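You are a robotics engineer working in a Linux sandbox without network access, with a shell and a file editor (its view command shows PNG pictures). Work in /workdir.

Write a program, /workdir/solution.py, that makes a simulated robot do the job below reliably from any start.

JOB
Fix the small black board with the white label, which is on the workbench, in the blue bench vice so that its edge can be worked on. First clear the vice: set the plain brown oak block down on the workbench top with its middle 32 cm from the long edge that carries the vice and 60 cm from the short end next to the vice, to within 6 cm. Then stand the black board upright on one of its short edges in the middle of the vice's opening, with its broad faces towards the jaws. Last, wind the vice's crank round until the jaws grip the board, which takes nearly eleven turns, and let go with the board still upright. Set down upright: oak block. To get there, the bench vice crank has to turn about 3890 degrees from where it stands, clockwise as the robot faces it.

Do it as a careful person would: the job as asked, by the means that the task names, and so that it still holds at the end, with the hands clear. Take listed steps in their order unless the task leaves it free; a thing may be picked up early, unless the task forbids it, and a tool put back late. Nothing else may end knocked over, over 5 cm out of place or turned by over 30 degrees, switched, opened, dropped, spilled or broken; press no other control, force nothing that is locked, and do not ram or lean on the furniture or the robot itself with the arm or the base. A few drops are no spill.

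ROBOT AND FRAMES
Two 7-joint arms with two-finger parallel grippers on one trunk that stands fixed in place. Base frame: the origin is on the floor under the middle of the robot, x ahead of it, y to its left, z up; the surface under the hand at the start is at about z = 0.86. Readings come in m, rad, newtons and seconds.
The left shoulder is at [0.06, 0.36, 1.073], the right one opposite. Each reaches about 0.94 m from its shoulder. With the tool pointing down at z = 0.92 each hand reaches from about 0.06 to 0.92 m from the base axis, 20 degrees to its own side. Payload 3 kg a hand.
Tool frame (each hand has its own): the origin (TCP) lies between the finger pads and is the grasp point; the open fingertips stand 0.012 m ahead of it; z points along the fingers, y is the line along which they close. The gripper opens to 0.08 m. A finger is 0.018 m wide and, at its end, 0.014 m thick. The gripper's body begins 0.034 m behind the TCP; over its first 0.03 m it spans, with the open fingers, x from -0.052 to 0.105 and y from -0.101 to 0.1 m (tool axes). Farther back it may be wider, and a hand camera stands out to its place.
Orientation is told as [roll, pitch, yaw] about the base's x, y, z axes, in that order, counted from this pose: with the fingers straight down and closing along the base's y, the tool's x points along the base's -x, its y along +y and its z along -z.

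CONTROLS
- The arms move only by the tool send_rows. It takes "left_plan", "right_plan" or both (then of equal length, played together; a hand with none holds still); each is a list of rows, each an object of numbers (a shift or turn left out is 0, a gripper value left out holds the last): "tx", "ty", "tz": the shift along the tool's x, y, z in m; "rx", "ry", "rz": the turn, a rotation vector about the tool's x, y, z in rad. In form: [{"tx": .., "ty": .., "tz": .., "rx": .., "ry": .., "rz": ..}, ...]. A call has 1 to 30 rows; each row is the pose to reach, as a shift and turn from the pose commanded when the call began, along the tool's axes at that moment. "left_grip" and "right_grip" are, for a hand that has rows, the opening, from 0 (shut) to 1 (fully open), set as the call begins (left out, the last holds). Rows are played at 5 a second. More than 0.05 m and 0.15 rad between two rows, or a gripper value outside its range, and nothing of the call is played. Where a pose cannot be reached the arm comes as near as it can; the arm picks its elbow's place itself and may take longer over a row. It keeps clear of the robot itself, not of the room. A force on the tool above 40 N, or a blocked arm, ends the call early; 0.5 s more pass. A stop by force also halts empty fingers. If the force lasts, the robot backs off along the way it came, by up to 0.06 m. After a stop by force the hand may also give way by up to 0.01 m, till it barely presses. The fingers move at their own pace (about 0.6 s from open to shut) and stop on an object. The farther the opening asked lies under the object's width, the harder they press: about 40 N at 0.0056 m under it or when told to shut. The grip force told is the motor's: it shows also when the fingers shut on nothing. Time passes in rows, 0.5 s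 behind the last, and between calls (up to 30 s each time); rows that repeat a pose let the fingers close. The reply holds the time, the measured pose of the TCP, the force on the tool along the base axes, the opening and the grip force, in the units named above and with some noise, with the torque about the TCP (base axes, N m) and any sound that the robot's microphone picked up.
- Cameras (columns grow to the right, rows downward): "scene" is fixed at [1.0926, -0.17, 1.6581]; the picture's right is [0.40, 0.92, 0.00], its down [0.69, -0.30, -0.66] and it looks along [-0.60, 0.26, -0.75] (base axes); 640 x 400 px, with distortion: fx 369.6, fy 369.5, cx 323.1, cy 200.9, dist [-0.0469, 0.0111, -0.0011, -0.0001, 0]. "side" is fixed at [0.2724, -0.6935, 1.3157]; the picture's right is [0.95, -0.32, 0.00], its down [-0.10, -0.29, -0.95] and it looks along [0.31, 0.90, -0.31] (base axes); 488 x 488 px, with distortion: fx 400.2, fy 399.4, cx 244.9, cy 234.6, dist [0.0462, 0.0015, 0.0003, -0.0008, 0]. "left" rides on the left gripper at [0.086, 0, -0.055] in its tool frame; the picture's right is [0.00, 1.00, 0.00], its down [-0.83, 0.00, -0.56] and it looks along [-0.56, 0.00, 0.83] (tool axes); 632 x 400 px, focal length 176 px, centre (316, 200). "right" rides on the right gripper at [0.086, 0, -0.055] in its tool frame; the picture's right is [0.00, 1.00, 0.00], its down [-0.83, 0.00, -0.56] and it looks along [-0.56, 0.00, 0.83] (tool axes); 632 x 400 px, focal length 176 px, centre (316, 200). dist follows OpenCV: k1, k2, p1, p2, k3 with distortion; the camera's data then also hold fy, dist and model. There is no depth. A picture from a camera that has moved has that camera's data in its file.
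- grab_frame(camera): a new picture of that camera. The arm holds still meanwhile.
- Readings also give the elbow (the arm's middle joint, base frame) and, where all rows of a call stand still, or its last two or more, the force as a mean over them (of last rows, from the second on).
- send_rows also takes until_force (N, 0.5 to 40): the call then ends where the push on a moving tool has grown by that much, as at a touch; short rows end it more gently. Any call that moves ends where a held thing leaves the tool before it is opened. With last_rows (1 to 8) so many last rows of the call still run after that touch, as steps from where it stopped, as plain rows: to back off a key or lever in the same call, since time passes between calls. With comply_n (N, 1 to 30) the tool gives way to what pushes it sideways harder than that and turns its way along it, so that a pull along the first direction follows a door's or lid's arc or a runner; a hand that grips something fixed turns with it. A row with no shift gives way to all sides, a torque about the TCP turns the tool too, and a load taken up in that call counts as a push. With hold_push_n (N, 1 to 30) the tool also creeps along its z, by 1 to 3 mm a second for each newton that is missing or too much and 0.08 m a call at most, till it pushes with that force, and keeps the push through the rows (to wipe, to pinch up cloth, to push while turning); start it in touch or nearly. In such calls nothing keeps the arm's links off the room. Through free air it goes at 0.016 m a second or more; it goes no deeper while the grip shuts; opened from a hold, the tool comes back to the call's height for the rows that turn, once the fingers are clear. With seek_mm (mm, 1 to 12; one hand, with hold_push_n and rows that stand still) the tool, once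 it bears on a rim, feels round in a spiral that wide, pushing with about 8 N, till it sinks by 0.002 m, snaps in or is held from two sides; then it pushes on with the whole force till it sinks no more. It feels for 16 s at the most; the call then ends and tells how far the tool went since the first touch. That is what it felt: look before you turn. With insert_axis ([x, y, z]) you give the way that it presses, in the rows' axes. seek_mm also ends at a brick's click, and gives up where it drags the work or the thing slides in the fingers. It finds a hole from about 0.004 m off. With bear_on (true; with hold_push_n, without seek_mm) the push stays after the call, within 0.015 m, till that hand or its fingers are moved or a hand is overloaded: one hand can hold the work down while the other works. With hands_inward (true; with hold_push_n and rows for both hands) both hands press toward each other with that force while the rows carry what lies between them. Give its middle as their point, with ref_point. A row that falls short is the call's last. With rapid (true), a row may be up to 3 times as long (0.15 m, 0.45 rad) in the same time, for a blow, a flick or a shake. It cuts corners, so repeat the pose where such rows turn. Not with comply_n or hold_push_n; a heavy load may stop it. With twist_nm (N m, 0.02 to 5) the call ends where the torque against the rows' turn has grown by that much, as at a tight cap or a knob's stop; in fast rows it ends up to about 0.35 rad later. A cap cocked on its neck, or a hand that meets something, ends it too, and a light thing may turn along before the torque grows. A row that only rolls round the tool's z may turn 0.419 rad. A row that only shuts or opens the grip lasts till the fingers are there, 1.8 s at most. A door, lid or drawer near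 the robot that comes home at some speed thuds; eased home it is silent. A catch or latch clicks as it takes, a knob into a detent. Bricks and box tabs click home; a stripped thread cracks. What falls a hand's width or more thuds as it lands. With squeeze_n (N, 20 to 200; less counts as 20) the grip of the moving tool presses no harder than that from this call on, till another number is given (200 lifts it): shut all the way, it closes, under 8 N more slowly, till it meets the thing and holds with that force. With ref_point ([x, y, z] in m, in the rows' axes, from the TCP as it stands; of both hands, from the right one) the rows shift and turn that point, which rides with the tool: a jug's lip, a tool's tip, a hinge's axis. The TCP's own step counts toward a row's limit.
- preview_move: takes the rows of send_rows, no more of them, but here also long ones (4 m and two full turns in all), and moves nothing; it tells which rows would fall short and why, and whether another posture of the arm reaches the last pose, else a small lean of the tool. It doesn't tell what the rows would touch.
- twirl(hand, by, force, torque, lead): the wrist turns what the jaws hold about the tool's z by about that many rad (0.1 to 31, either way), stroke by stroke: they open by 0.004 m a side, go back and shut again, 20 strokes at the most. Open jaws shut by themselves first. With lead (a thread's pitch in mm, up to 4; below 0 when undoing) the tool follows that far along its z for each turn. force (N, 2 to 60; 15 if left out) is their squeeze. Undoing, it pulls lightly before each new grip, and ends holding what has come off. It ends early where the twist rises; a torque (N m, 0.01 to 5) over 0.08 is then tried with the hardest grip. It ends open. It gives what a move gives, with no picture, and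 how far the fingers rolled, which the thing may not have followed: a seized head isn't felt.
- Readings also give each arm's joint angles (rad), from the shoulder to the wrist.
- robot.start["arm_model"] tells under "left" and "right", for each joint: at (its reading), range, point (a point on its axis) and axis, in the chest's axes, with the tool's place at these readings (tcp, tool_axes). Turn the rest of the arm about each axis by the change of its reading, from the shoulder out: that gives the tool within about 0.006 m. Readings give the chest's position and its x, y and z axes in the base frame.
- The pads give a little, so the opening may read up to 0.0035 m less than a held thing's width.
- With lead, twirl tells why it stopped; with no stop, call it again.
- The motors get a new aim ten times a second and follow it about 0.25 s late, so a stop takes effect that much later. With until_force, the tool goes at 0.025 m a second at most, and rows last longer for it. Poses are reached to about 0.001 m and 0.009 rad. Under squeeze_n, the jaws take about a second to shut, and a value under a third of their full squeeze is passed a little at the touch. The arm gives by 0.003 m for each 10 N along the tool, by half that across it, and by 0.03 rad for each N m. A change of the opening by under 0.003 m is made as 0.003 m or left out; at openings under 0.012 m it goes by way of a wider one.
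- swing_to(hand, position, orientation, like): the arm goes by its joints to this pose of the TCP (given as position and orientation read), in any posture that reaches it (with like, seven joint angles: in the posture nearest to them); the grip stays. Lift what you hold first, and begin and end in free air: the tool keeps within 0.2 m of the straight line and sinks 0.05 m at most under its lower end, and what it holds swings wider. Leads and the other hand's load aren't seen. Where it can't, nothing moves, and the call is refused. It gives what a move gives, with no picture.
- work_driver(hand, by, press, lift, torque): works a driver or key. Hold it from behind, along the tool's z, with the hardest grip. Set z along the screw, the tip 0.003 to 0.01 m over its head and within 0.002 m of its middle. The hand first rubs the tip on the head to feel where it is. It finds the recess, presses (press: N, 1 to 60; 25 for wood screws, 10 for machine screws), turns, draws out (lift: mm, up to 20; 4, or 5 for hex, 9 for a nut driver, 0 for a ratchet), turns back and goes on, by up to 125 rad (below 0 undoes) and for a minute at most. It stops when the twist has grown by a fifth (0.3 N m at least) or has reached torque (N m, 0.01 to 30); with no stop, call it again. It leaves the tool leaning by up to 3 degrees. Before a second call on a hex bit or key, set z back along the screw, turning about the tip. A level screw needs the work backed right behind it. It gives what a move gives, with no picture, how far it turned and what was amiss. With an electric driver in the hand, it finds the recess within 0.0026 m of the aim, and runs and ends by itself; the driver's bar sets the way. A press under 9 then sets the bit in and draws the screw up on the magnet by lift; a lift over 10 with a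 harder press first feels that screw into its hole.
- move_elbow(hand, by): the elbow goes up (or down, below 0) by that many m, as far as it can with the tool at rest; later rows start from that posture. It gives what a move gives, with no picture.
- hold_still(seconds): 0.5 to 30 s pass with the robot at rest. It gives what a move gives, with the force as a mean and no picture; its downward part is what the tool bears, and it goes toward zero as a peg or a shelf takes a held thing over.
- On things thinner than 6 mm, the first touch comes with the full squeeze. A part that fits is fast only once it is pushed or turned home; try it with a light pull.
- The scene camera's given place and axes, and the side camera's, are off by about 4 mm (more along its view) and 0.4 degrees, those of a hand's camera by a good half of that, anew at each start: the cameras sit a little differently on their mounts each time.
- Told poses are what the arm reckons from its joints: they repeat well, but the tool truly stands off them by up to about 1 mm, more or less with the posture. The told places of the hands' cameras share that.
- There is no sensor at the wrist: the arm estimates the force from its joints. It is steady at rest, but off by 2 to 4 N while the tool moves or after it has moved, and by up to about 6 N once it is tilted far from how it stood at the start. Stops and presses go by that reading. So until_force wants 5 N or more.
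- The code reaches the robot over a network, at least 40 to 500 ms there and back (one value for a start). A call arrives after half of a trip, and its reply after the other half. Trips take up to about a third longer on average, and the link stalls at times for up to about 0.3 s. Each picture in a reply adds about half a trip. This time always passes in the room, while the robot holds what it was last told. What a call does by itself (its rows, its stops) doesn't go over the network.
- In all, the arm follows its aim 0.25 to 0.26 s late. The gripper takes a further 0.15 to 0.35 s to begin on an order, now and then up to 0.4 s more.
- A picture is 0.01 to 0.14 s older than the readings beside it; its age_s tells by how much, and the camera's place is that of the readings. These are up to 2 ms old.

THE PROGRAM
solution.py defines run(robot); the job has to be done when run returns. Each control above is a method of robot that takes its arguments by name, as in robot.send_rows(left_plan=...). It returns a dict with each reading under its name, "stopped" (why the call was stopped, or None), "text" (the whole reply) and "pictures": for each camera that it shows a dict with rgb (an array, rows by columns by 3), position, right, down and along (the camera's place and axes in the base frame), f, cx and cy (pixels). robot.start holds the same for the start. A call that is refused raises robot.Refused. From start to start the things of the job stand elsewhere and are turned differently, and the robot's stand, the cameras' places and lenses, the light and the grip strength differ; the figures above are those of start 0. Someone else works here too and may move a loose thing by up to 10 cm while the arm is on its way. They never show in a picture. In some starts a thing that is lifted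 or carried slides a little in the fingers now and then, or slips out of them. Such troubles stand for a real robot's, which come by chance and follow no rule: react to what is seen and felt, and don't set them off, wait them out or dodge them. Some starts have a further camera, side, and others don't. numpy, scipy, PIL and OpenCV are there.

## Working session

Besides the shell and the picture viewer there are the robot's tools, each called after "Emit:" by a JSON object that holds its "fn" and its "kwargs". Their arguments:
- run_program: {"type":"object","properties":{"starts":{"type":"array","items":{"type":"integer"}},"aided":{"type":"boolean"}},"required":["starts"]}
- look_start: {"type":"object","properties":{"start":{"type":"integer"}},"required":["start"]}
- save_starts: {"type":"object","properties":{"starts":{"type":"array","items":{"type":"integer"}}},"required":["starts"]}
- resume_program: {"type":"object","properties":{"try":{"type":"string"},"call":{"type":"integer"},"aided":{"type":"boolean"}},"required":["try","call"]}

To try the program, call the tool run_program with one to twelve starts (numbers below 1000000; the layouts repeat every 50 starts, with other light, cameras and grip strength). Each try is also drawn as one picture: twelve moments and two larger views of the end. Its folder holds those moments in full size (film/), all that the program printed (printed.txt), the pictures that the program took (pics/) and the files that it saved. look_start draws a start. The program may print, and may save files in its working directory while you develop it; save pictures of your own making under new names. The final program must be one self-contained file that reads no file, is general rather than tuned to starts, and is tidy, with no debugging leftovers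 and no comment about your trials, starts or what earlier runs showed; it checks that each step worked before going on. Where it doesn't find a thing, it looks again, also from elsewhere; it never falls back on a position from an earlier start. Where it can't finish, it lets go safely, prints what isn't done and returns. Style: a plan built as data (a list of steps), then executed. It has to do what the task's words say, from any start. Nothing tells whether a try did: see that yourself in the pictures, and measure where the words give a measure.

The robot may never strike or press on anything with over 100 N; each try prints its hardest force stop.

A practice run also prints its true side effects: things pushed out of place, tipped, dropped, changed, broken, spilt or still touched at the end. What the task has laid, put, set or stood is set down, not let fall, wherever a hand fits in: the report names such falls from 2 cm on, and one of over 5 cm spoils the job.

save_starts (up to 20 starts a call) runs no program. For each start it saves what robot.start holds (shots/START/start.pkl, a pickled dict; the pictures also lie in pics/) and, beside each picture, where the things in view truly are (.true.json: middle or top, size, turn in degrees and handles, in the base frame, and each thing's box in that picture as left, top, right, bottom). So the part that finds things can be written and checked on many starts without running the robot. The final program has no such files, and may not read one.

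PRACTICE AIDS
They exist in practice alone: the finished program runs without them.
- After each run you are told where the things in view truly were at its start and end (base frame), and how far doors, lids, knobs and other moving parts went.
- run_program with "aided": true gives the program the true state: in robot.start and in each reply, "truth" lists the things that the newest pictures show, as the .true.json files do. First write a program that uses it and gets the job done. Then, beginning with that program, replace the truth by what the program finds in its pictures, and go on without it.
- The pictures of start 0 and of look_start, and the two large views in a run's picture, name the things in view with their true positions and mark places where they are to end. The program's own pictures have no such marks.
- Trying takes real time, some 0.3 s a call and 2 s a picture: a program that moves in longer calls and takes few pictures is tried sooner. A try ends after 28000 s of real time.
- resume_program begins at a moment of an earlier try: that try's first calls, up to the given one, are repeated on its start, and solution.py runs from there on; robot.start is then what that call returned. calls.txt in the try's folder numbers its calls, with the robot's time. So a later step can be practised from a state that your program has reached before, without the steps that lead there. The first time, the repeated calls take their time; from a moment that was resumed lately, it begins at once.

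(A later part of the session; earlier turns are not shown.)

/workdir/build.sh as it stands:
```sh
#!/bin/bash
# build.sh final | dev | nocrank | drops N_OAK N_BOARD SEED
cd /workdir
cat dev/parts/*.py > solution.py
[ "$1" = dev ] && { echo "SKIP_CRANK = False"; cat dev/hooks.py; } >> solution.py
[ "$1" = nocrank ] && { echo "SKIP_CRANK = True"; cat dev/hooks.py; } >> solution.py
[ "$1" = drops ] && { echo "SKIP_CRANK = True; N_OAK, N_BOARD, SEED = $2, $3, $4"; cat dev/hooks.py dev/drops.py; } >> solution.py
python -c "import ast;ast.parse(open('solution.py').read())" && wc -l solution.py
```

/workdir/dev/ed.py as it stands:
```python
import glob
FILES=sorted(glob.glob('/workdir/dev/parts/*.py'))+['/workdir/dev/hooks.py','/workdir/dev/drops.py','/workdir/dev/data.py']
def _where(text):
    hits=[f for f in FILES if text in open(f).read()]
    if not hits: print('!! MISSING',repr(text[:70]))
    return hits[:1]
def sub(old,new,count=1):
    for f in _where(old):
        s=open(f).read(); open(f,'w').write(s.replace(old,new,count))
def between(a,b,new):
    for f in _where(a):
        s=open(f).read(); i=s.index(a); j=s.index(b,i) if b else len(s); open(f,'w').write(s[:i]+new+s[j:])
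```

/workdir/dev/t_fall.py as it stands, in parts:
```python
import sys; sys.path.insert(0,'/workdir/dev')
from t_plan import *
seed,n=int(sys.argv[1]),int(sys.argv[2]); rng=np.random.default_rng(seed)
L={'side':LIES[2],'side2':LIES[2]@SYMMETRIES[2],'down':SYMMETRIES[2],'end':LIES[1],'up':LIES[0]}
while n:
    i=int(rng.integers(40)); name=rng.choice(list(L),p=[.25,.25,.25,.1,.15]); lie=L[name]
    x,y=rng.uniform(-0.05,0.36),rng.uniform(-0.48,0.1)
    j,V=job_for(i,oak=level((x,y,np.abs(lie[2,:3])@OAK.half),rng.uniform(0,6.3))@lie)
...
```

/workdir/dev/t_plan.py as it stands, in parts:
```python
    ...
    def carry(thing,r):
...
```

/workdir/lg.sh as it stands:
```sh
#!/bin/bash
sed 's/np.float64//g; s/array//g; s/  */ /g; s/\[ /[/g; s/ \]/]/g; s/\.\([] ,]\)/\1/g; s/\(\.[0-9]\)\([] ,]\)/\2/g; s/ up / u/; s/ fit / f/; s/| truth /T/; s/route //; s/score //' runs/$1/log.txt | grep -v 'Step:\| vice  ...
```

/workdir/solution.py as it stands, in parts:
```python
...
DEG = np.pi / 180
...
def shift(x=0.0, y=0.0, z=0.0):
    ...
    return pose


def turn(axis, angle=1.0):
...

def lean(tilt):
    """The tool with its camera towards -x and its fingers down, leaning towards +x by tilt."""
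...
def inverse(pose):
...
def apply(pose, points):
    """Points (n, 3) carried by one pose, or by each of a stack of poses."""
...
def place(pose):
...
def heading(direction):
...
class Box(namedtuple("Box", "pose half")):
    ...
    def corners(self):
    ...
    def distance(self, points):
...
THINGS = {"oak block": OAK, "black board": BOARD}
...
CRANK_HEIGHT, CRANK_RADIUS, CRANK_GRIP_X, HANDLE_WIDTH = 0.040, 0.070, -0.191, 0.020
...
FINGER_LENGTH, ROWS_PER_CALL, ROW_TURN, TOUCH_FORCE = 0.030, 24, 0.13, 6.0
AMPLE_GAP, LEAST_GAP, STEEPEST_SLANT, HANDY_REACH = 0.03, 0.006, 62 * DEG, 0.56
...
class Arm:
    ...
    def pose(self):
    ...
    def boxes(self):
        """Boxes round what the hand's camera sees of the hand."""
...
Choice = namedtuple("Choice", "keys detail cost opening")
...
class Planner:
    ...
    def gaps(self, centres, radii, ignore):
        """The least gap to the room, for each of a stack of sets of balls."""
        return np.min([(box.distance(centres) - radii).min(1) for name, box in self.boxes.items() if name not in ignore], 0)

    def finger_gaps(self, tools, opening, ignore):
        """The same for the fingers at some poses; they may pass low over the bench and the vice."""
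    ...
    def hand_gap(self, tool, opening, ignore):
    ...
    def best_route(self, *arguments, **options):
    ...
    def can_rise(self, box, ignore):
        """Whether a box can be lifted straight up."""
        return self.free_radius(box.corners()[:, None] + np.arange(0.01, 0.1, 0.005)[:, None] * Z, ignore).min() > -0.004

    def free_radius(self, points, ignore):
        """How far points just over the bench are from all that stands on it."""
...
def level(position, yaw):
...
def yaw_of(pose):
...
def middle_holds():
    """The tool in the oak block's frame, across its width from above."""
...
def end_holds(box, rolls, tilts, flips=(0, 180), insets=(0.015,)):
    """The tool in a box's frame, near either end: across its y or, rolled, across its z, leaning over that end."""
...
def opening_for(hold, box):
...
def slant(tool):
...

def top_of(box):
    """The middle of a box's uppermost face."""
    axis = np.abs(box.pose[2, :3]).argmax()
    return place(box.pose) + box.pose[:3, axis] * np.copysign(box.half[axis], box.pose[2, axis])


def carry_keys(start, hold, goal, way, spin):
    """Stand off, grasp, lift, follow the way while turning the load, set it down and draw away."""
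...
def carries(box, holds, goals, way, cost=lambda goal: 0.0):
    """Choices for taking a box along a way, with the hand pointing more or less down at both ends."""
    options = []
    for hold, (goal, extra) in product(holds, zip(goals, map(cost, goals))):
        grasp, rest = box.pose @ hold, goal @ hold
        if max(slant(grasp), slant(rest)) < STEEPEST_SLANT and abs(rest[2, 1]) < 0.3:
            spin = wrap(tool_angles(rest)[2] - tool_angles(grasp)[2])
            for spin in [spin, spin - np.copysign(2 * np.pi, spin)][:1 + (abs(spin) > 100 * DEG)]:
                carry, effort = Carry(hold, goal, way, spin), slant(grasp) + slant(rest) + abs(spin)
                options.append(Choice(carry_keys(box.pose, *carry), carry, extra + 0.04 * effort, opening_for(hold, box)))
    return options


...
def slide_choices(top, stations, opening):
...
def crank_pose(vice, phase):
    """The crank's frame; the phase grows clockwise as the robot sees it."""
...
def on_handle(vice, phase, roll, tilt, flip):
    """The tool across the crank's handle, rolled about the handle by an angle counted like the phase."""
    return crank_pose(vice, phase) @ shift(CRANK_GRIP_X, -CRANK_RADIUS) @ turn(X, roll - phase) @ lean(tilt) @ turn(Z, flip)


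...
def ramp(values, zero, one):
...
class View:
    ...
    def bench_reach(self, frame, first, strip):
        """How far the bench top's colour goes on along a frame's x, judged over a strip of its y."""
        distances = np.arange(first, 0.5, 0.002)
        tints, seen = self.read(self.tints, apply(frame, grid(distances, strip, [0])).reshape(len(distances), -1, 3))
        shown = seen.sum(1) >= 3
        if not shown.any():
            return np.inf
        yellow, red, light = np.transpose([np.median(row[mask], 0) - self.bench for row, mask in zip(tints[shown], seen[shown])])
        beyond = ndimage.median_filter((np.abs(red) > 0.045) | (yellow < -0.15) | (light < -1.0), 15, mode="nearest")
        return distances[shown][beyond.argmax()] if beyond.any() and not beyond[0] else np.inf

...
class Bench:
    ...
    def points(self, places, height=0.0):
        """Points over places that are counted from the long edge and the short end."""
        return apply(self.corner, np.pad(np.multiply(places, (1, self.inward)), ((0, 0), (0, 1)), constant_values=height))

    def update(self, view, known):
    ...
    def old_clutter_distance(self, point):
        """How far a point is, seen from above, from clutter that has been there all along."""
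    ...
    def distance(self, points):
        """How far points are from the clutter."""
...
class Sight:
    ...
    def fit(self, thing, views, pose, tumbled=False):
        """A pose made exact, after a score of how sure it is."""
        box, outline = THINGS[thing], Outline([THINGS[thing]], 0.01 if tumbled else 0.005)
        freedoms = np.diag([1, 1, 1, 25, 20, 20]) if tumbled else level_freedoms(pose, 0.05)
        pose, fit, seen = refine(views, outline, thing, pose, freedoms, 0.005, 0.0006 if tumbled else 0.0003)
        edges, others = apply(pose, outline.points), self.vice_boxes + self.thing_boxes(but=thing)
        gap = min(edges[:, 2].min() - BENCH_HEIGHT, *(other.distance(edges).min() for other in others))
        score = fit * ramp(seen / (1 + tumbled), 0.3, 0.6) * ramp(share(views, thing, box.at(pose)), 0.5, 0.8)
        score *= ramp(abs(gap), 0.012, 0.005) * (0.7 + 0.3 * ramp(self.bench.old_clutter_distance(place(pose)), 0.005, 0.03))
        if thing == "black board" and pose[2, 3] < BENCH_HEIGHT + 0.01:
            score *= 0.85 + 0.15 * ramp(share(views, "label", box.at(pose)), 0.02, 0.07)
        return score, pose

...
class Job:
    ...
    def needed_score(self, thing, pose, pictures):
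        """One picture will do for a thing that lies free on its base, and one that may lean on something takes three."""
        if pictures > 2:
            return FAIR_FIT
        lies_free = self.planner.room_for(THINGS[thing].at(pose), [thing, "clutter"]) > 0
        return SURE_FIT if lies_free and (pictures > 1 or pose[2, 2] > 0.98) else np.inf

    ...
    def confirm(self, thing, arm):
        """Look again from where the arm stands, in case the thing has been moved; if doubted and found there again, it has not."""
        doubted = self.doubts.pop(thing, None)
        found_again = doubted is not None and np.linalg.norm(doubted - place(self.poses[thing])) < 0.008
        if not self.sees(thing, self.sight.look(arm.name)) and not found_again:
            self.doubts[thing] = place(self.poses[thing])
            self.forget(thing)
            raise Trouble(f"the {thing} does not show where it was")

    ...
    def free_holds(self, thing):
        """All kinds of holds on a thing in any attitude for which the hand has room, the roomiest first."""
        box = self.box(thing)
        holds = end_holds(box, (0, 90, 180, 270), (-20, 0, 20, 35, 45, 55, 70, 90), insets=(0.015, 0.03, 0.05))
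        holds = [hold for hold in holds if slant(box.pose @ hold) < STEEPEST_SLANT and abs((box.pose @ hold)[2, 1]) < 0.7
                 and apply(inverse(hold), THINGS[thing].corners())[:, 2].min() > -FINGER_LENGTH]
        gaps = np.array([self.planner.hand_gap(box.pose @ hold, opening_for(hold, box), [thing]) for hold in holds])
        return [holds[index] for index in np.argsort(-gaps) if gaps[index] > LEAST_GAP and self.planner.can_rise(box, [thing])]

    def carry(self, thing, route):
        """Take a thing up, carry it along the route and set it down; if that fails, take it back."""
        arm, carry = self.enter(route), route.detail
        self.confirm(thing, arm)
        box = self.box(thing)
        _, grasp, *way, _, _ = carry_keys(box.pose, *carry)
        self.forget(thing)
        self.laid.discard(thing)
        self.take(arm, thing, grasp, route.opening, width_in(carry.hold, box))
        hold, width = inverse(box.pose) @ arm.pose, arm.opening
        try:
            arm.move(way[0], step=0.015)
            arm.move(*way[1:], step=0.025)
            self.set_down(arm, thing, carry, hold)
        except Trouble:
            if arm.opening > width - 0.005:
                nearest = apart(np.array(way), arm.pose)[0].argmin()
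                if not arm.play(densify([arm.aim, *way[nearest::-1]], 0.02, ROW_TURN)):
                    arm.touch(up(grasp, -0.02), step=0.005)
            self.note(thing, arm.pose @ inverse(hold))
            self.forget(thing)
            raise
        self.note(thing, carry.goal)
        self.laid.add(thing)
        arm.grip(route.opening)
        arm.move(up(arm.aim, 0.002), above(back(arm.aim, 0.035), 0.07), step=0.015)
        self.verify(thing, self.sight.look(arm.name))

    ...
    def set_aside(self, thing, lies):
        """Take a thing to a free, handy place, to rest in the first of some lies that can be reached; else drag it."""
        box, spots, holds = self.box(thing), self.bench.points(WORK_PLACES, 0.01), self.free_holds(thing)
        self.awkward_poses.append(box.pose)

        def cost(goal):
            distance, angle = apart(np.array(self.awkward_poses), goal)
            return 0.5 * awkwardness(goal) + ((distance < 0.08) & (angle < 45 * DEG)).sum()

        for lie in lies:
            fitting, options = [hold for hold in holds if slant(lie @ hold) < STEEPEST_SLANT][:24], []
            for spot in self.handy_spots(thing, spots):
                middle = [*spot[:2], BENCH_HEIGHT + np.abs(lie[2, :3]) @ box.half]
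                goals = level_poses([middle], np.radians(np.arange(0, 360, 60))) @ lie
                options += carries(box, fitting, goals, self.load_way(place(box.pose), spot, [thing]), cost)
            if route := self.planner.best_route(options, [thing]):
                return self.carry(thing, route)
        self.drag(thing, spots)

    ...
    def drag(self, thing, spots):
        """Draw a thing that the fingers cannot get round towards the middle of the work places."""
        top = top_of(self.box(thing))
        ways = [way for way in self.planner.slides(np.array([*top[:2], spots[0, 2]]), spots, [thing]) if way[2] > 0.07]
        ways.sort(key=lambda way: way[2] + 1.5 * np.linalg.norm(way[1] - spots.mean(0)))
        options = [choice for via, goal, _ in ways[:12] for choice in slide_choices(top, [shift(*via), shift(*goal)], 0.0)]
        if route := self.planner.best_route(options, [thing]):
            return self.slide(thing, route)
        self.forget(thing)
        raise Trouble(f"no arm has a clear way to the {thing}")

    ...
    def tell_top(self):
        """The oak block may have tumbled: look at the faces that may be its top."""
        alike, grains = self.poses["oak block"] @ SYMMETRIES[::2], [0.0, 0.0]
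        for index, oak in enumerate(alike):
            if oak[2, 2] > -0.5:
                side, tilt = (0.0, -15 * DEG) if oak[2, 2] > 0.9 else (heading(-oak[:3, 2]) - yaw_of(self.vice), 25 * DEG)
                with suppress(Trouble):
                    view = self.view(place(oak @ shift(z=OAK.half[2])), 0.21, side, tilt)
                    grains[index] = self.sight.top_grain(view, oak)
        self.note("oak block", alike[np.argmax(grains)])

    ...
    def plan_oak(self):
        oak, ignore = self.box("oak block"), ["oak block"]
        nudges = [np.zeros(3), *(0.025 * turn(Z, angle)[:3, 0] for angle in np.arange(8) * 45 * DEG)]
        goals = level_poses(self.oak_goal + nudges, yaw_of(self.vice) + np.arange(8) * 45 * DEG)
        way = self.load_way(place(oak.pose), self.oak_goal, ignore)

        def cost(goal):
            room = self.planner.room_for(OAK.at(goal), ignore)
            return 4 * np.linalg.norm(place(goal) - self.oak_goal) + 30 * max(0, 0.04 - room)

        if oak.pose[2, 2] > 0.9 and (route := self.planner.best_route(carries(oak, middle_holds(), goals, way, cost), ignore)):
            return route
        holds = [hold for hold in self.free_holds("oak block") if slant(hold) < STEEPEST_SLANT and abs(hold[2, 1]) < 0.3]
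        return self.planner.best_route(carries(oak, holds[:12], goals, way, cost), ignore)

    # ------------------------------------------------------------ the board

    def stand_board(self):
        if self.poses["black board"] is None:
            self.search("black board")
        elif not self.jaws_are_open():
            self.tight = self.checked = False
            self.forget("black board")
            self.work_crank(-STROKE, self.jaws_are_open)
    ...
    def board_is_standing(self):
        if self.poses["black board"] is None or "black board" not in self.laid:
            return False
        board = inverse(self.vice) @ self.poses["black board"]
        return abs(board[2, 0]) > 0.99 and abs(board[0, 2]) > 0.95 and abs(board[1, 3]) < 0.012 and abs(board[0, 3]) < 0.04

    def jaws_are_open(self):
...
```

```bash
cd /workdir; cat > /tmp/e.py <<'EOF'
import sys; sys.path.insert(0,'dev')
from ed import *
sub('''        return np.min([(box.distance(centres) - radii).min(1) for name, box in self.boxes.items() if name not in ignore], 0)
''','''        return np.min([(box.distance(centres) - radii).min(1)
                       for name, box in self.boxes.items() if name not in ignore], 0)
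''')
sub('''        return self.free_radius(box.corners()[:, None] + np.arange(0.01, 0.1, 0.005)[:, None] * Z, ignore).min() > -0.004
''','''        corners = box.corners()[:, None] + np.arange(0.01, 0.1, 0.005)[:, None] * Z
        return self.free_radius(corners, ignore).min() > -0.004
''')
sub('''                options.append(Choice(carry_keys(box.pose, *carry), carry, extra + 0.04 * effort, opening_for(hold, box)))
''','''                keys = carry_keys(box.pose, *carry)
                options.append(Choice(keys, carry, extra + 0.04 * effort, opening_for(hold, box)))
''')
sub('''    return crank_pose(vice, phase) @ shift(CRANK_GRIP_X, -CRANK_RADIUS) @ turn(X, roll - phase) @ lean(tilt) @ turn(Z, flip)
''','''    handle = crank_pose(vice, phase) @ shift(CRANK_GRIP_X, -CRANK_RADIUS)
    return handle @ turn(X, roll - phase) @ lean(tilt) @ turn(Z, flip)
''')
sub('''        yellow, red, light = np.transpose([np.median(row[mask], 0) - self.bench for row, mask in zip(tints[shown], seen[shown])])
''','''        medians = [np.median(row[mask], 0) for row, mask in zip(tints[shown], seen[shown])]
        yellow, red, light = np.subtract(medians, self.bench).T
''')
sub('''        return apply(self.corner, np.pad(np.multiply(places, (1, self.inward)), ((0, 0), (0, 1)), constant_values=height))
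''','''        across = np.multiply(places, (1, self.inward))
        return apply(self.corner, np.pad(across, ((0, 0), (0, 1)), constant_values=height))
''')
sub('''        score *= ramp(abs(gap), 0.012, 0.005) * (0.7 + 0.3 * ramp(self.bench.old_clutter_distance(place(pose)), 0.005, 0.03))
''','''        score *= ramp(abs(gap), 0.012, 0.005)
        score *= 0.7 + 0.3 * ramp(self.bench.old_clutter_distance(place(pose)), 0.005, 0.03)
''')
sub('"""One picture will do for a thing that lies free on its base, and one that may lean on something takes three."""','"""One picture will do for a thing that lies free on its base; one that may be leaning takes three."""')
sub('"""Look again from where the arm stands, in case the thing has been moved; if doubted and found there again, it has not."""','"""Look again in case the thing has been moved; a search that finds it at the same place ends the doubt."""')
between('        box = self.box(thing)\n        holds = end_holds(box, (0, 90','    def carry(self','''        box, tilts = self.box(thing), (-20, 0, 20, 35, 45, 55, 70, 90)
        if not self.planner.can_rise(box, [thing]):
            return []
        holds = [hold for hold in end_holds(box, (0, 90, 180, 270), tilts, insets=(0.015, 0.03, 0.05))
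                 if points_down(box.pose @ hold, 0.7) and palm_is_clear(hold, THINGS[thing])]
        gaps = np.array([self.planner.hand_gap(box.pose @ hold, opening_for(hold, box), [thing]) for hold in holds])
        return [holds[index] for index in np.argsort(-gaps) if gaps[index] > LEAST_GAP]

''')
sub('''def top_of(box):''','''def points_down(tool, skew=0.3):
    """Whether the fingers point more or less down and close along a line that is nearly level."""
    return slant(tool) < STEEPEST_SLANT and abs(tool[2, 1]) < skew


def palm_is_clear(hold, box):
    return apply(inverse(hold), box.corners())[:, 2].min() > -FINGER_LENGTH


def top_of(box):''')
sub('if max(slant(grasp), slant(rest)) < STEEPEST_SLANT and abs(rest[2, 1]) < 0.3:','if slant(grasp) < STEEPEST_SLANT and points_down(rest):')
sub('[hold for hold in holds if slant(lie @ hold) < STEEPEST_SLANT][:24]','[hold for hold in holds if points_down(lie @ hold)][:24]')
sub('''        options = [choice for via, goal, _ in ways[:12] for choice in slide_choices(top, [shift(*via), shift(*goal)], 0.0)]
''','''        options = [choice for via, goal, _ in ways[:12]
                   for choice in slide_choices(top, [shift(*via), shift(*goal)], 0.0)]
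''')
sub('''                side, tilt = (0.0, -15 * DEG) if oak[2, 2] > 0.9 else (heading(-oak[:3, 2]) - yaw_of(self.vice), 25 * DEG)
''','''                facing = heading(-oak[:3, 2]) - yaw_of(self.vice)
                side, tilt = (0.0, -15 * DEG) if oak[2, 2] > 0.9 else (facing, 25 * DEG)
''')
between('        if oak.pose[2, 2] > 0.9 and (route :=','    # ------------------------------------------------------------ the board','''        def route_with(holds):
            return self.planner.best_route(carries(oak, holds, goals, way, cost), ignore)

        if oak.pose[2, 2] > 0.9 and (route := route_with(middle_holds())):
            return route
        return route_with(list(filter(points_down, self.free_holds("oak block")))[:12])

''')
sub('''        return abs(board[2, 0]) > 0.99 and abs(board[0, 2]) > 0.95 and abs(board[1, 3]) < 0.012 and abs(board[0, 3]) < 0.04
''','''        upright, square = abs(board[2, 0]) > 0.99, abs(board[0, 2]) > 0.95
        return upright and square and abs(board[0, 3]) < 0.04 and abs(board[1, 3]) < 0.012
''')
EOF
python /tmp/e.py; ./build.sh final; awk 'length>120' solution.py; python dev/t_plan.py 37 38; timeout 300 python dev/t_fall.py 7 8 | cut -c1-200
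```

```text
1645 solution.py
37 True oak r 0.21 sl[0, 0] spin0 ->[ 23 -42   3] | bla r -0.22 sl[34, 56] spin100 ->[ 0  0 12]E 5s
38 True oak r 0.22 sl[15, 15] spin0 ->[ 23 -42   3] | bla r -0.07 sl[34, 56] spin7 ->[ 0  0 12]E 4s
OK   37 up (0.27,-0.35) 1 4s 
OK   4 side2 (0.06,-0.33) 2 12s 
OK   18 down (0.18,0.10) 2 12s 
OK   24 side (-0.04,-0.18) 2 7s 
OK   32 down (0.16,-0.19) 2 13s 
OK   28 side (0.29,-0.39) 3 12s 
OK   29 side2 (0.20,-0.45) 2 11s 
OK   23 side (0.28,-0.26) 2 4s 
```

```bash
cd /workdir; ./build.sh dev
```

```text
1745 solution.py
```

Emit:
{"fn": "run_program", "kwargs": {"starts": [37,38,39,64,67,73,59,57], "aided": true}}

```text
start 37: the program ran to its end; ended at 616 s after 256 calls; force stops 0; side effects: none; picture: runs/016_start37/film.png
truly, at the start (base frame, m): oak block for the vice middle [0.573, -0.261, 1.01], turned -45.0 degrees; assembly bench middle [0.121, -1.039, 0.43], turned -45.0 degrees; finish sample middle [0.562, -0.486, 0.868], turned 34.0 degrees; vice throat top [0.573, -0.261, 0.93], turned -45.0 degrees; bench vice crank middle [0.427, -0.178, 0.9], turned to 0.0 degrees (shut 0.0, open 4680.0); bench vice moving jaw middle [0.53, -0.218, 0.939], slid to 0.0 (shut 0.0, open 0.078); drawer side with dowels first dowel middle [0.163, -0.672, 0.901], slid to 0.0 (shut 0.0, open 0.016); drawer side with dowels middle [0.205, -0.714, 0.875], turned -45.0 degrees; drawer side with dowels second dowel middle [0.248, -0.757, 0.901], slid to 0.0 (shut 0.0, open 0.016)
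truly, at the end (base frame, m): oak block for the vice middle [0.435, -0.719, 0.89], turned -46.0 degrees; assembly bench middle [0.121, -1.039, 0.43], turned -45.0 degrees; finish sample middle [0.595, -0.285, 0.98], turned 45.0 degrees; vice throat top [0.573, -0.261, 0.93], turned -45.0 degrees; bench vice crank middle [0.46, -0.145, 0.944], turned to 3867.0 degrees (shut 0.0, open 4680.0); drawer side with dowels second dowel middle [0.248, -0.757, 0.901], slid to 0.0 (shut 0.0, open 0.016); drawer side with dowels first dowel middle [0.163, -0.672, 0.901], slid to 0.0 (shut 0.0, open 0.016); drawer side with dowels middle [0.205, -0.714, 0.875], turned -45.0 degrees; tape measure middle [0.325, -0.919, 0.893], turned -25.0 degrees; batten with started nails third nail middle [0.096, -0.965, 0.913], slid to 0.0 (shut 0.0, open 0.02); batten with started nails middle [0.039, -0.909, 0.88], turned -45.0 degrees; spring clamp middle [0.406, -1.025, 0.872], turned 15.0 degrees; first bar clamp spindle middle [0.17, -1.06, 0.872], slid to 0.0 (shut 0.0, open 0.02)
truly, parts that move: bench vice crank turns from 0 (shut) to 4680 (open) degrees: 0 at the start, 0 to 3867 on the way, 3867 at the end; bench vice moving jaw slides from 0 (shut) to 78 (open) mm: 0 at the start, 0 to 64.4 on the way, 64.4 at the end; drawer side with dowels first dowel slides from 0 (shut) to 16 (open) mm: 0 at the start, 0 to 0 on the way, 0 at the end; drawer side with dowels second dowel slides from 0 (shut) to 16 (open) mm: 0 at the start, 0 to 0 on the way, 0 at the end; batten with started nails third nail slides from 0 (shut) to 20 (open) mm: 0 at the start, 0 to 0 on the way, 0 at the end; first bar clamp spindle slides from 0 (shut) to 20 (open) mm: 0 at the start, 0 to 0 on the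 way, 0 at the end
The board stands gripped in the vice, an

start 38: the program ran to its end; ended at 740 s after 319 calls; force stops 0; side effects: none; picture: runs/016_start38/film.png
truly, at the start (base frame, m): oak block for the vice middle [0.59, 0.22, 1.01], turned 0.0 degrees; assembly bench middle [0.82, -0.65, 0.43], turned 0.0 degrees; finish sample middle [0.643, -0.099, 0.868], turned 172.0 degrees; vice throat top [0.59, 0.22, 0.93], turned 0.0 degrees; bench vice crank middle [0.428, 0.176, 0.9], turned to 0.0 degrees (shut 0.0, open 4680.0); bench vice moving jaw middle [0.529, 0.22, 0.939], slid to 0.0 (shut 0.0, open 0.078); drawer side with dowels first dowel middle [0.59, -0.36, 0.901], slid to 0.0 (shut 0.0, open 0.016); drawer side with dowels second dowel middle [0.71, -0.36, 0.901], slid to 0.0 (shut 0.0, open 0.016); drawer side with dowels middle [0.65, -0.36, 0.875], turned 0.0 degrees
truly, at the end (base frame, m): oak block for the vice middle [0.824, -0.199, 0.89], turned 0.0 degrees; assembly bench middle [0.82, -0.65, 0.43], turned 0.0 degrees; finish sample middle [0.622, 0.22, 0.98], turned 90.0 degrees; vice throat top [0.59, 0.22, 0.93], turned 0.0 degrees; bench vice crank middle [0.428, 0.222, 0.944], turned to 3867.4 degrees (shut 0.0, open 4680.0)
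truly, parts that move: bench vice crank turns from 0 (shut) to 4680 (open) degrees: 0 at the start, 0 to 3867.4 on the way, 3867.4 at the end; bench vice moving jaw slides from 0 (shut) to 78 (open) mm: 0 at the start, 0 to 64.4 on the way, 64.4 at the end; drawer side with dowels first dowel slides from 0 (shut) to 16 (open) mm: 0 at the start, 0 to 0 on the way, 0 at the end; drawer side with dowels second dowel slides from 0 (shut) to 16 (open) mm: 0 at the start, 0 to 0 on the way, 0 at the end; batten with started nails first nail slides from 0 (shut) to 20 (open) mm: 0 at the start, 0 to 0 on the way, 0 at the end; first bar clamp spindle slides from 0 (shut) to 20 (open) mm: 0 at the start, 0 to 0 on the way, 0 at the end; first bar clamp sliding jaw slides from 0 (shut) to 160 (open) mm: -0 at the start, -0 to -0 on the way, -0 at the end
The board stands gripped in the vice, an

start 39: the program ran to its end; ended at 623 s after 271 calls; force stops 0; side effects: none; picture: runs/016_start39/film.png
truly, at the start (base frame, m): oak block for the vice middle [0.59, 0.27, 1.01], turned 0.0 degrees; assembly bench middle [0.82, -0.6, 0.43], turned 0.0 degrees; finish sample middle [0.724, 0.026, 0.868], turned 2.0 degrees; vice throat top [0.59, 0.27, 0.93], turned 0.0 degrees; bench vice crank middle [0.428, 0.226, 0.9], turned to 0.0 degrees (shut 0.0, open 4680.0); bench vice moving jaw middle [0.529, 0.27, 0.939], slid to 0.0 (shut 0.0, open 0.078); drawer side with dowels first dowel middle [0.59, -0.31, 0.901], slid to 0.0 (shut 0.0, open 0.016)
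truly, at the end (base frame, m): oak block for the vice middle [0.814, -0.156, 0.89], turned -1.0 degrees; assembly bench middle [0.82, -0.6, 0.43], turned 0.0 degrees; finish sample middle [0.622, 0.269, 0.98], turned -90.0 degrees; vice throat top [0.59, 0.27, 0.93], turned 0.0 degrees; bench vice crank middle [0.428, 0.273, 0.944], turned to 3866.3 degrees (shut 0.0, open 4680.0)
truly, parts that move: bench vice crank turns from 0 (shut) to 4680 (open) degrees: 0 at the start, 0 to 3866.3 on the way, 3866.3 at the end; bench vice moving jaw slides from 0 (shut) to 78 (open) mm: 0 at the start, 0 to 64.4 on the way, 64.4 at the end; drawer side with dowels first dowel slides from 0 (shut) to 16 (open) mm: 0 at the start, 0 to 0 on the way, 0 at the end; batten with started nails first nail slides from 0 (shut) to 20 (open) mm: 0 at the start, 0 to 0 on the way, 0 at the end; batten with started nails second nail slides from 0 (shut) to 20 (open) mm: 0 at the start, 0 to 0 on the way, 0 at the end; drawer side with dowels second dowel slides from 0 (shut) to 16 (open) mm: 0 at the start, 0 to 0 on the way, 0 at the end; first bar clamp spindle slides from 0 (shut) to 20 (open) mm: 0 at the start, 0 to 0 on the way, 0 at the end; first bar clamp sliding jaw slides from 0 (shut) to 160 (open) mm: -0 at the start, -0 to -0 on the way, -0 at the end
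The board stands gripped in the vice, an

start 64: the program ran to its end; ended at 634 s after 252 calls; force stops 0; side effects: none; picture: runs/016_start64/film.png
truly, at the start (base frame, m): oak block for the vice middle [0.714, -0.12, 1.01], turned -45.0 degrees; assembly bench middle [0.262, -0.898, 0.43], turned -45.0 degrees; finish sample middle [0.565, -0.302, 0.868], turned -117.0 degrees; vice throat top [0.714, -0.12, 0.93], turned -45.0 degrees; bench vice crank middle [0.569, -0.037, 0.9], turned to 0.0 degrees (shut 0.0, open 4680.0); drawer side with dowels second dowel middle [0.389, -0.615, 0.901], slid to 0.0 (shut 0.0, open 0.016); drawer side with dowels first dowel middle [0.304, -0.53, 0.901], slid to 0.0 (shut 0.0, open 0.016); drawer side with dowels middle [0.347, -0.573, 0.875], turned -45.0 degrees
truly, at the end (base frame, m): oak block for the vice middle [0.571, -0.578, 0.89], turned -46.0 degrees; assembly bench middle [0.262, -0.898, 0.43], turned -45.0 degrees; finish sample middle [0.737, -0.143, 0.98], turned -135.0 degrees; vice throat top [0.714, -0.12, 0.93], turned -45.0 degrees; bench vice crank middle [0.601, -0.004, 0.944], turned to 3867.7 degrees (shut 0.0, open 4680.0); batten with started nails middle [0.181, -0.767, 0.88], turned -45.0 degrees; first bar clamp spindle middle [0.311, -0.919, 0.872], slid to 0.0 (shut 0.0, open 0.02); drawer side with dowels second dowel middle [0.389, -0.615, 0.901], slid to 0.0 (shut 0.0, open 0.016); tape measure middle [0.467, -0.778, 0.893], turned -25.0 degrees; first bar clamp sliding jaw middle [0.295, -0.953, 0.872], slid to -0.0 (shut 0.0, open 0.16); bar clamp middle [0.344, -1.0, 0.872], turned -45.0 degrees; drawer side with dowels first dowel middle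 [0.304, -0.53, 0.901], slid to 0.0 (shut 0.0, open 0.016); drawer side with dowels middle [0.347, -0.573, 0.875], turned -45.0 degrees; first bar clamp screw handle middle [0.372, -0.979, 0.872], turned to 0.0 degrees (shut 0.0, open 2880.0); spring clamp middle [0.548, -0.883, 0.872], turned 15.0 degrees; first butt hinge leaf middle [0.18, -1.061, 0.861], turned to 0.0 degrees (shut 0.0, open 175.0)
truly, parts that move: bench vice crank turns from 0 (shut) to 4680 (open) degrees: 0 at the start, 0 to 3867.8 on the way, 3867.7 at the end; drawer side with dowels second dowel slides from 0 (shut) to 16 (open) mm: 0 at the start, 0 to 0 on the way, 0 at the end; drawer side with dowels first dowel slides from 0 (shut) to 16 (open) mm: 0 at the start, 0 to 0 on the way, 0 at the end; bench vice moving jaw slides from 0 (shut) to 78 (open) mm: 0 at the start, 0 to 64.5 on the way, 64.5 at the end; first bar clamp spindle slides from 0 (shut) to 20 (open) mm: 0 at the start, 0 to 0 on the way, 0 at the end; first bar clamp screw handle turns from 0 (shut) to 2880 (open) degrees: 0 at the start, 0 to 0 on the way, 0 at the end; first bar clamp sliding jaw slides from 0 (shut) to 160 (open) mm: -0 at the start, -0 to -0 on the way, -0 at the end; first butt hinge leaf turns from 0 (shut) to 175 (open) degrees: 0 at the start, 0 to 0 on the way, 0 at the end
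The board stands gripped in the vice, an

start 67: the program ran to its end; ended at 645 s after 292 calls; force stops 0; side effects: none; picture: runs/016_start67/film.png
truly, at the start (base frame, m): oak block for the vice middle [0.714, -0.12, 1.01], turned -45.0 degrees; assembly bench middle [0.262, -0.898, 0.43], turned -45.0 degrees; finish sample middle [0.65, -0.256, 0.868], turned 132.0 degrees; vice throat top [0.714, -0.12, 0.93], turned -45.0 degrees; bench vice crank middle [0.569, -0.037, 0.9], turned to 0.0 degrees (shut 0.0, open 4680.0); drawer side with dowels first dowel middle [0.304, -0.53, 0.901], slid to 0.0 (shut 0.0, open 0.016); bench vice moving jaw middle [0.671, -0.077, 0.939], slid to 0.0 (shut 0.0, open 0.078); drawer side with dowels second dowel middle [0.389, -0.615, 0.901], slid to 0.0 (shut 0.0, open 0.016); drawer side with dowels middle [0.347, -0.573, 0.875], turned -45.0 degrees
truly, at the end (base frame, m): oak block for the vice middle [0.576, -0.575, 0.89], turned -45.0 degrees; assembly bench middle [0.262, -0.898, 0.43], turned -45.0 degrees; finish sample middle [0.738, -0.142, 0.98], turned -135.0 degrees; vice throat top [0.714, -0.12, 0.93], turned -45.0 degrees; bench vice crank middle [0.601, -0.004, 0.944], turned to 3866.8 degrees (shut 0.0, open 4680.0); batten with started nails middle [0.181, -0.767, 0.88], turned -45.0 degrees; first bar clamp spindle middle [0.311, -0.919, 0.872], slid to 0.0 (shut 0.0, open 0.02); drawer side with dowels second dowel middle [0.389, -0.615, 0.901], slid to 0.0 (shut 0.0, open 0.016); tape measure middle [0.467, -0.778, 0.893], turned -25.0 degrees; first bar clamp sliding jaw middle [0.295, -0.953, 0.872], slid to -0.0 (shut 0.0, open 0.16); bar clamp middle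 [0.344, -1.0, 0.872], turned -45.0 degrees; drawer side with dowels first dowel middle [0.304, -0.53, 0.901], slid to 0.0 (shut 0.0, open 0.016); drawer side with dowels middle [0.347, -0.573, 0.875], turned -45.0 degrees; first bar clamp screw handle middle [0.372, -0.979, 0.872], turned to 0.0 degrees (shut 0.0, open 2880.0); spring clamp middle [0.548, -0.883, 0.872], turned 15.0 degrees; first butt hinge leaf middle [0.18, -1.061, 0.861], turned to 0.0 degrees (shut 0.0, open 175.0)
truly, parts that move: bench vice crank turns from 0 (shut) to 4680 (open) degrees: 0 at the start, 0 to 3866.9 on the way, 3866.8 at the end; drawer side with dowels first dowel slides from 0 (shut) to 16 (open) mm: 0 at the start, 0 to 0 on the way, 0 at the end; bench vice moving jaw slides from 0 (shut) to 78 (open) mm: 0 at the start, 0 to 64.4 on the way, 64.4 at the end; drawer side with dowels second dowel slides from 0 (shut) to 16 (open) mm: 0 at the start, 0 to 0 on the way, 0 at the end; first bar clamp spindle slides from 0 (shut) to 20 (open) mm: 0 at the start, 0 to 0 on the way, 0 at the end; first bar clamp sliding jaw slides from 0 (shut) to 160 (open) mm: -0 at the start, -0 to -0 on the way, -0 at the end; first bar clamp screw handle turns from 0 (shut) to 2880 (open) degrees: 0 at the start, 0 to 0 on the way, 0 at the end; first butt hinge leaf turns from 0 (shut) to 175 (open) degrees: 0 at the start, 0 to 0 on the way, 0 at the end
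The board stands gripped in the vice, an

start 73: the program ran to its end; ended at 616 s after 284 calls; force stops 0; side effects: none; picture: runs/016_start73/film.png
truly, at the start (base frame, m): oak block for the vice middle [0.785, -0.049, 1.01], turned -45.0 degrees; assembly bench middle [0.332, -0.827, 0.43], turned -45.0 degrees; finish sample middle [0.595, -0.289, 0.868], turned -75.0 degrees; vice throat top [0.785, -0.049, 0.93], turned -45.0 degrees; bench vice crank middle [0.639, 0.034, 0.9], turned to 0.0 degrees (shut 0.0, open 4680.0); drawer side with dowels first dowel middle [0.375, -0.46, 0.901], slid to 0.0 (shut 0.0, open 0.016); drawer side with dowels second dowel middle [0.46, -0.544, 0.901], slid to 0.0 (shut 0.0, open 0.016); bench vice moving jaw middle [0.742, -0.007, 0.939], slid to 0.0 (shut 0.0, open 0.078); drawer side with dowels middle [0.417, -0.502, 0.875], turned -45.0 degrees; tape measure middle [0.537, -0.707, 0.893], turned -25.0 degrees
truly, at the end (base frame, m): oak block for the vice middle [0.649, -0.508, 0.89], turned -90.0 degrees; assembly bench middle [0.332, -0.827, 0.43], turned -45.0 degrees; finish sample middle [0.808, -0.072, 0.98], turned -136.0 degrees; vice throat top [0.785, -0.049, 0.93], turned -45.0 degrees; bench vice crank middle [0.672, 0.067, 0.944], turned to 3866.5 degrees (shut 0.0, open 4680.0); batten with started nails third nail middle [0.308, -0.753, 0.913], slid to 0.0 (shut 0.0, open 0.02); batten with started nails second nail middle [0.251, -0.696, 0.913], slid to 0.0 (shut 0.0, open 0.02); batten with started nails first nail middle [0.195, -0.64, 0.913], slid to 0.0 (shut 0.0, open 0.02); batten with started nails middle [0.251, -0.696, 0.88], turned -45.0 degrees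; first bar clamp spindle middle [0.381, -0.848, 0.872], slid to 0.0 (shut 0.0, open 0.02); bar clamp middle [0.414, -0.93, 0.872], turned -45.0 degrees; first bar clamp sliding jaw middle [0.366, -0.883, 0.872], slid to -0.0 (shut 0.0, open 0.16); first bar clamp screw handle middle [0.442, -0.909, 0.872], turned to 0.0 degrees (shut 0.0, open 2880.0); first butt hinge leaf middle [0.25, -0.99, 0.861], turned to 0.0 degrees (shut 0.0, open 175.0); digital level middle [0.049, -0.87, 0.885], turned -45.0 degrees; butt hinge middle [0.233, -1.015, 0.864], turned -35.0 degrees
truly, parts that move: bench vice crank turns from 0 (shut) to 4680 (open) degrees: 0 at the start, 0 to 3866.5 on the way, 3866.5 at the end; drawer side with dowels first dowel slides from 0 (shut) to 16 (open) mm: 0 at the start, 0 to 0 on the way, 0 at the end; drawer side with dowels second dowel slides from 0 (shut) to 16 (open) mm: 0 at the start, 0 to 0 on the way, 0 at the end; bench vice moving jaw slides from 0 (shut) to 78 (open) mm: 0 at the start, 0 to 64.4 on the way, 64.4 at the end; batten with started nails third nail slides from 0 (shut) to 20 (open) mm: 0 at the start, 0 to 0 on the way, 0 at the end; batten with started nails second nail slides from 0 (shut) to 20 (open) mm: 0 at the start, 0 to 0 on the way, 0 at the end; batten with started nails first nail slides from 0 (shut) to 20 (open) mm: 0 at the start, 0 to 0 on the way, 0 at the end; first bar clamp sliding jaw slides from 0 (shut) to 160 (open) mm: -0 at the start, -0 to -0 on the way, -0 at the end
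The board stands gripped in the vice, an

start 59: the program ran to its end; ended at 578 s after 260 calls; force stops 0; side effects: none; picture: runs/016_start59/film.png
truly, at the start (base frame, m): oak block for the vice middle [0.573, -0.261, 1.01], turned -45.0 degrees; assembly bench middle [0.121, -1.039, 0.43], turned -45.0 degrees; finish sample middle [0.592, -0.678, 0.868], turned 15.0 degrees; vice throat top [0.573, -0.261, 0.93], turned -45.0 degrees; bench vice crank middle [0.427, -0.178, 0.9], turned to 0.0 degrees (shut 0.0, open 4680.0); bench vice moving jaw middle [0.53, -0.218, 0.939], slid to 0.0 (shut 0.0, open 0.078)
truly, at the end (base frame, m): oak block for the vice middle [0.433, -0.719, 0.89], turned -45.0 degrees; assembly bench middle [0.121, -1.039, 0.43], turned -45.0 degrees; finish sample middle [0.595, -0.285, 0.98], turned -135.0 degrees; vice throat top [0.573, -0.261, 0.93], turned -45.0 degrees; bench vice crank middle [0.46, -0.145, 0.944], turned to 3867.1 degrees (shut 0.0, open 4680.0); drawer side with dowels second dowel middle [0.248, -0.757, 0.901], slid to 0.0 (shut 0.0, open 0.016); drawer side with dowels first dowel middle [0.163, -0.672, 0.901], slid to 0.0 (shut 0.0, open 0.016); drawer side with dowels middle [0.205, -0.714, 0.875], turned -45.0 degrees; tape measure middle [0.325, -0.919, 0.893], turned -25.0 degrees; batten with started nails third nail middle [0.096, -0.965, 0.913], slid to 0.0 (shut 0.0, open 0.02); batten with started nails middle [0.039, -0.909, 0.88], turned -45.0 degrees; spring clamp middle [0.406, -1.025, 0.872], turned 15.0 degrees; first bar clamp spindle middle [0.17, -1.06, 0.872], slid to 0.0 (shut 0.0, open 0.02)
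truly, parts that move: bench vice crank turns from 0 (shut) to 4680 (open) degrees: 0 at the start, 0 to 3867.1 on the way, 3867.1 at the end; bench vice moving jaw slides from 0 (shut) to 78 (open) mm: 0 at the start, 0 to 64.4 on the way, 64.4 at the end; drawer side with dowels second dowel slides from 0 (shut) to 16 (open) mm: 0 at the start, 0 to 0 on the way, 0 at the end; drawer side with dowels first dowel slides from 0 (shut) to 16 (open) mm: 0 at the start, 0 to 0 on the way, 0 at the end; first bar clamp spindle slides from 0 (shut) to 20 (open) mm: 0 at the start, 0 to 0 on the way, 0 at the end; first bar clamp screw handle turns from 0 (shut) to 2880 (open) degrees: 0 at the start, 0 to 0 on the way, 0 at the end; batten with started nails third nail slides from 0 (shut) to 20 (open) mm: 0 at the start, 0 to 0 on the way, 0 at the end
The board stands gripped in the vice, an

start 57: the program ran to its end; ended at 622 s after 268 calls; force stops 0; side effects: none; picture: runs/016_start57/film.png
truly, at the start (base frame, m): oak block for the vice middle [0.59, 0.22, 1.01], turned 0.0 degrees; assembly bench middle [0.82, -0.65, 0.43], turned 0.0 degrees; finish sample middle [0.908, 0.096, 0.868], turned 25.0 degrees; vice throat top [0.59, 0.22, 0.93], turned 0.0 degrees; bench vice crank middle [0.428, 0.176, 0.9], turned to 0.0 degrees (shut 0.0, open 4680.0); bench vice moving jaw middle [0.529, 0.22, 0.939], slid to 0.0 (shut 0.0, open 0.078); drawer side with dowels first dowel middle [0.59, -0.36, 0.901], slid to 0.0 (shut 0.0, open 0.016); drawer side with dowels middle [0.65, -0.36, 0.875], turned 0.0 degrees; drawer side with dowels second dowel middle [0.71, -0.36, 0.901], slid to 0.0 (shut 0.0, open 0.016)
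truly, at the end (base frame, m): oak block for the vice middle [0.814, -0.201, 0.89], turned 0.0 degrees; assembly bench middle [0.82, -0.65, 0.43], turned 0.0 degrees; finish sample middle [0.622, 0.219, 0.98], turned 90.0 degrees; vice throat top [0.59, 0.22, 0.93], turned 0.0 degrees; bench vice crank middle [0.428, 0.223, 0.944], turned to 3866.6 degrees (shut 0.0, open 4680.0)
truly, parts that move: bench vice crank turns from 0 (shut) to 4680 (open) degrees: 0 at the start, 0 to 3866.6 on the way, 3866.6 at the end; bench vice moving jaw slides from 0 (shut) to 78 (open) mm: 0 at the start, 0 to 64.4 on the way, 64.4 at the end; drawer side with dowels first dowel slides from 0 (shut) to 16 (open) mm: 0 at the start, 0 to 0 on the way, 0 at the end; drawer side with dowels second dowel slides from 0 (shut) to 16 (open) mm: 0 at the start, 0 to 0 on the way, 0 at the end; batten with started nails first nail slides from 0 (shut) to 20 (open) mm: 0 at the start, 0 to 0 on the way, 0 at the end; batten with started nails second nail slides from 0 (shut) to 20 (open) mm: 0 at the start, 0 to 0 on the way, 0 at the end; first bar clamp spindle slides from 0 (shut) to 20 (open) mm: 0 at the start, 0 to 0 on the way, 0 at the end; first bar clamp sliding jaw slides from 0 (shut) to 160 (open) mm: -0 at the start, -0 to -0 on the way, -0 at the end
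The board stands gripped in the vice, an
```

```bash
cd /workdir; for s in 37 38 39 64 67 73 59 57; do echo == $s; W=135 ./lg.sh 016_start$s | grep 'Trouble\|FAIL\|BIG\|find[23]\|stop \|carry/\|slide/\|grain' ; done; grep -h 'stroke 3[78]' runs/016_start39/log.txt runs/016_start64/log.txt | cut -c1-120
```

```text
== 37
 13 check g3 oak [6 -0 150] u[0 0 1] f0.62 T[0 0 150] tilt 0 err 6 BIG dyaw 0.2
 13 carry/move_oak right 0.23 (([227, -423, 30]), -1)
 52 carry/stand_board right -0.21 (([-0, 0, 120]), 101)
 92 CHECKFAIL g8 bla [0 -0 120] u[-1 -0 0] f0.65 T[0 -0 120] tilt 90 err 0 
== 38
 12 check g3 oak [6 -0 150] u[0 0 1] f0.64 T[0 0 150] tilt 0 err 6 BIG dyaw -0.0
 12 carry/move_oak right 0.18 (([233, -420, 30]), 0)
 41 stop right stopped in row 1 (right hand): the held thing left the tool; [4 -1 201] 0 []
 41 Trouble: the right arm ended 491 mm short (stopped in row 1 (right hand): the held thing left the tool; the commanded pose is now t
 46 stop right [0 -3 313] 0.0301 ['right hand out of reach, approached as far as the arm can: row 6 (row 6: the arm is stretc']
 59 find1 g5 oak [-10 8 120] u[1 -0 0] f0.64 T[4 5 150] tilt 0 err 33 BIG dyaw 0.9
 63 find2 g6 oak [4 4 150] u[0 0 1] f0.63 T[4 5 150] tilt 0 err 0 dyaw 0.8
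 67 grain g7 16 u1 tilt 0
 67 carry/move_oak right 0.15 (([233, -420, 30]), 13)
 122 grain g10 27 u1 tilt 0
 122 carry/stand_board right -0.08 (([-0, 0, 120]), 8)
 124 CHECKFAIL g11 bla [51 -291 8] u[0 0 1] f0.06 T[94 -280 8] tilt 0 err 43 BIG dyaw 24.2
 124 Trouble: the black board does not show where it was
 126 slide/stand_board right 0.25 [[[57, -291, 8], [22, -302, 8]], 2.79, 0, 0]
 150 carry/stand_board right -0.06 (([-0, 0, 120]), 8)
 165 stop right stopped in row 1 (right hand): the held thing left the tool; [62 -302 84] 0.0195 []
 165 Trouble: the right arm ended 339 mm short (stopped in row 1 (right hand): the held thing left the tool; the commanded pose is now 
 173 carry/stand_board right -0.10 (([-0, 0, 120]), 15)
== 39
 11 carry/move_oak left -0.23 (([226, -425, 30]), -1)
 58 slide/stand_board left 0.26 [[[75, -323, 8], [16, -402, 8]], 0, 0, 0]
 92 carry/stand_board right -0.04 (([0, -0, 120]), -8)
== 64
 10 check g3 oak [6 0 150] u[0 0 1] f0.65 T[0 0 150] tilt 0 err 6 BIG dyaw 0.9
 10 carry/move_oak right 0.23 (([224, -424, 30]), -2)
 48 carry/stand_board right -0.22 (([-1, 0, 120]), -109)
== 67
 12 check g3 oak [7 0 150] u[0 0 1] f0.57 T[0 0 150] tilt 0 err 7 BIG dyaw 0.1
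 12 carry/move_oak right 0.24 (([225, -420, 30]), 0)
 51 slide/stand_board right 0.15 [[[56, -170, 8], [61, -199, 8]], 4.89, 0.26, 0]
 76 carry/stand_board right -0.10 (([-1, 1, 120]), 2)
 120 Trouble: a finger met the crank's handle end-on
 129 find2 g13 bla [0 2 120] u[1 0 0] f0.65 T[0 1 120] tilt 90 err 0 
 133 find3 g14 bla [0 1 120] u[1 0 0] f0.63 T[0 1 120] tilt 90 err 0 
 152 Trouble: a finger met the crank's handle end-on
 160 find2 g17 bla [-0 2 120] u[1 0 0] f0.66 T[0 1 120] tilt 90 err 0 
 164 find3 g18 bla [0 1 120] u[1 0 0] f0.64 T[0 1 120] tilt 90 err 0 
== 73
 17 carry/move_oak right 0.08 (([228, -422, 30]), -45)
 50 carry/stand_board right -0.10 (([0, 0, 120]), 30)
 84 CHECKFAIL g8 bla [0 -0 120] u[-1 -0 0] f0.69 T[-0 -0 120] tilt 90 err 0 
 105 Trouble: the fingers shut to 0 mm instead of on the crank's handle
 130 find2 g12 bla [-0 -0 120] u[1 -0 0] f0.67 T[-0 -0 120] tilt 90 err 0 
 139 find3 g13 bla [-0 -0 120] u[1 -0 0] f0.65 T[-0 -0 120] tilt 90 err 0 
== 59
 12 carry/move_oak right 0.23 (([227, -422, 30]), 0)
 50 slide/stand_board right 0.23 [[[275, -292, 8], [242, -302, 8]], 4.19, 0, 0]
 77 carry/stand_board right -0.16 (([-1, -0, 120]), -61)
== 57
 11 carry/move_oak right 0.18 (([228, -421, 30]), 0)
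 63 carry/stand_board left -0.31 (([-1, 0, 120]), -24)
 569    stroke 3720 3777.1 [ 4.7  7.4 -7.2] [ 0.   1.2 -0.4] 0.0199
 579    stroke 3780 3836.9 [ 3.1  8.1 -5.5] [ 0.4  0.6 -0.5] 0.0198
 588    stroke 3840 3866.3 [2.6 5.2 1.5] [ 1.  34.6  9.3] 0.0194
 593    stroke 3720 3776.3 [ 3.3  3.  -5.1] [-0.2  0.4  1.9] 0.0197
 604    stroke 3780 3836.6 [3.3 1.4 0.3] [0.3 0.2 1.3] 0.0194
 613    stroke 3840 3867.8 [ 2.2 -0.9 -1.3] [23.  22.6  7.1] 0.0197
```

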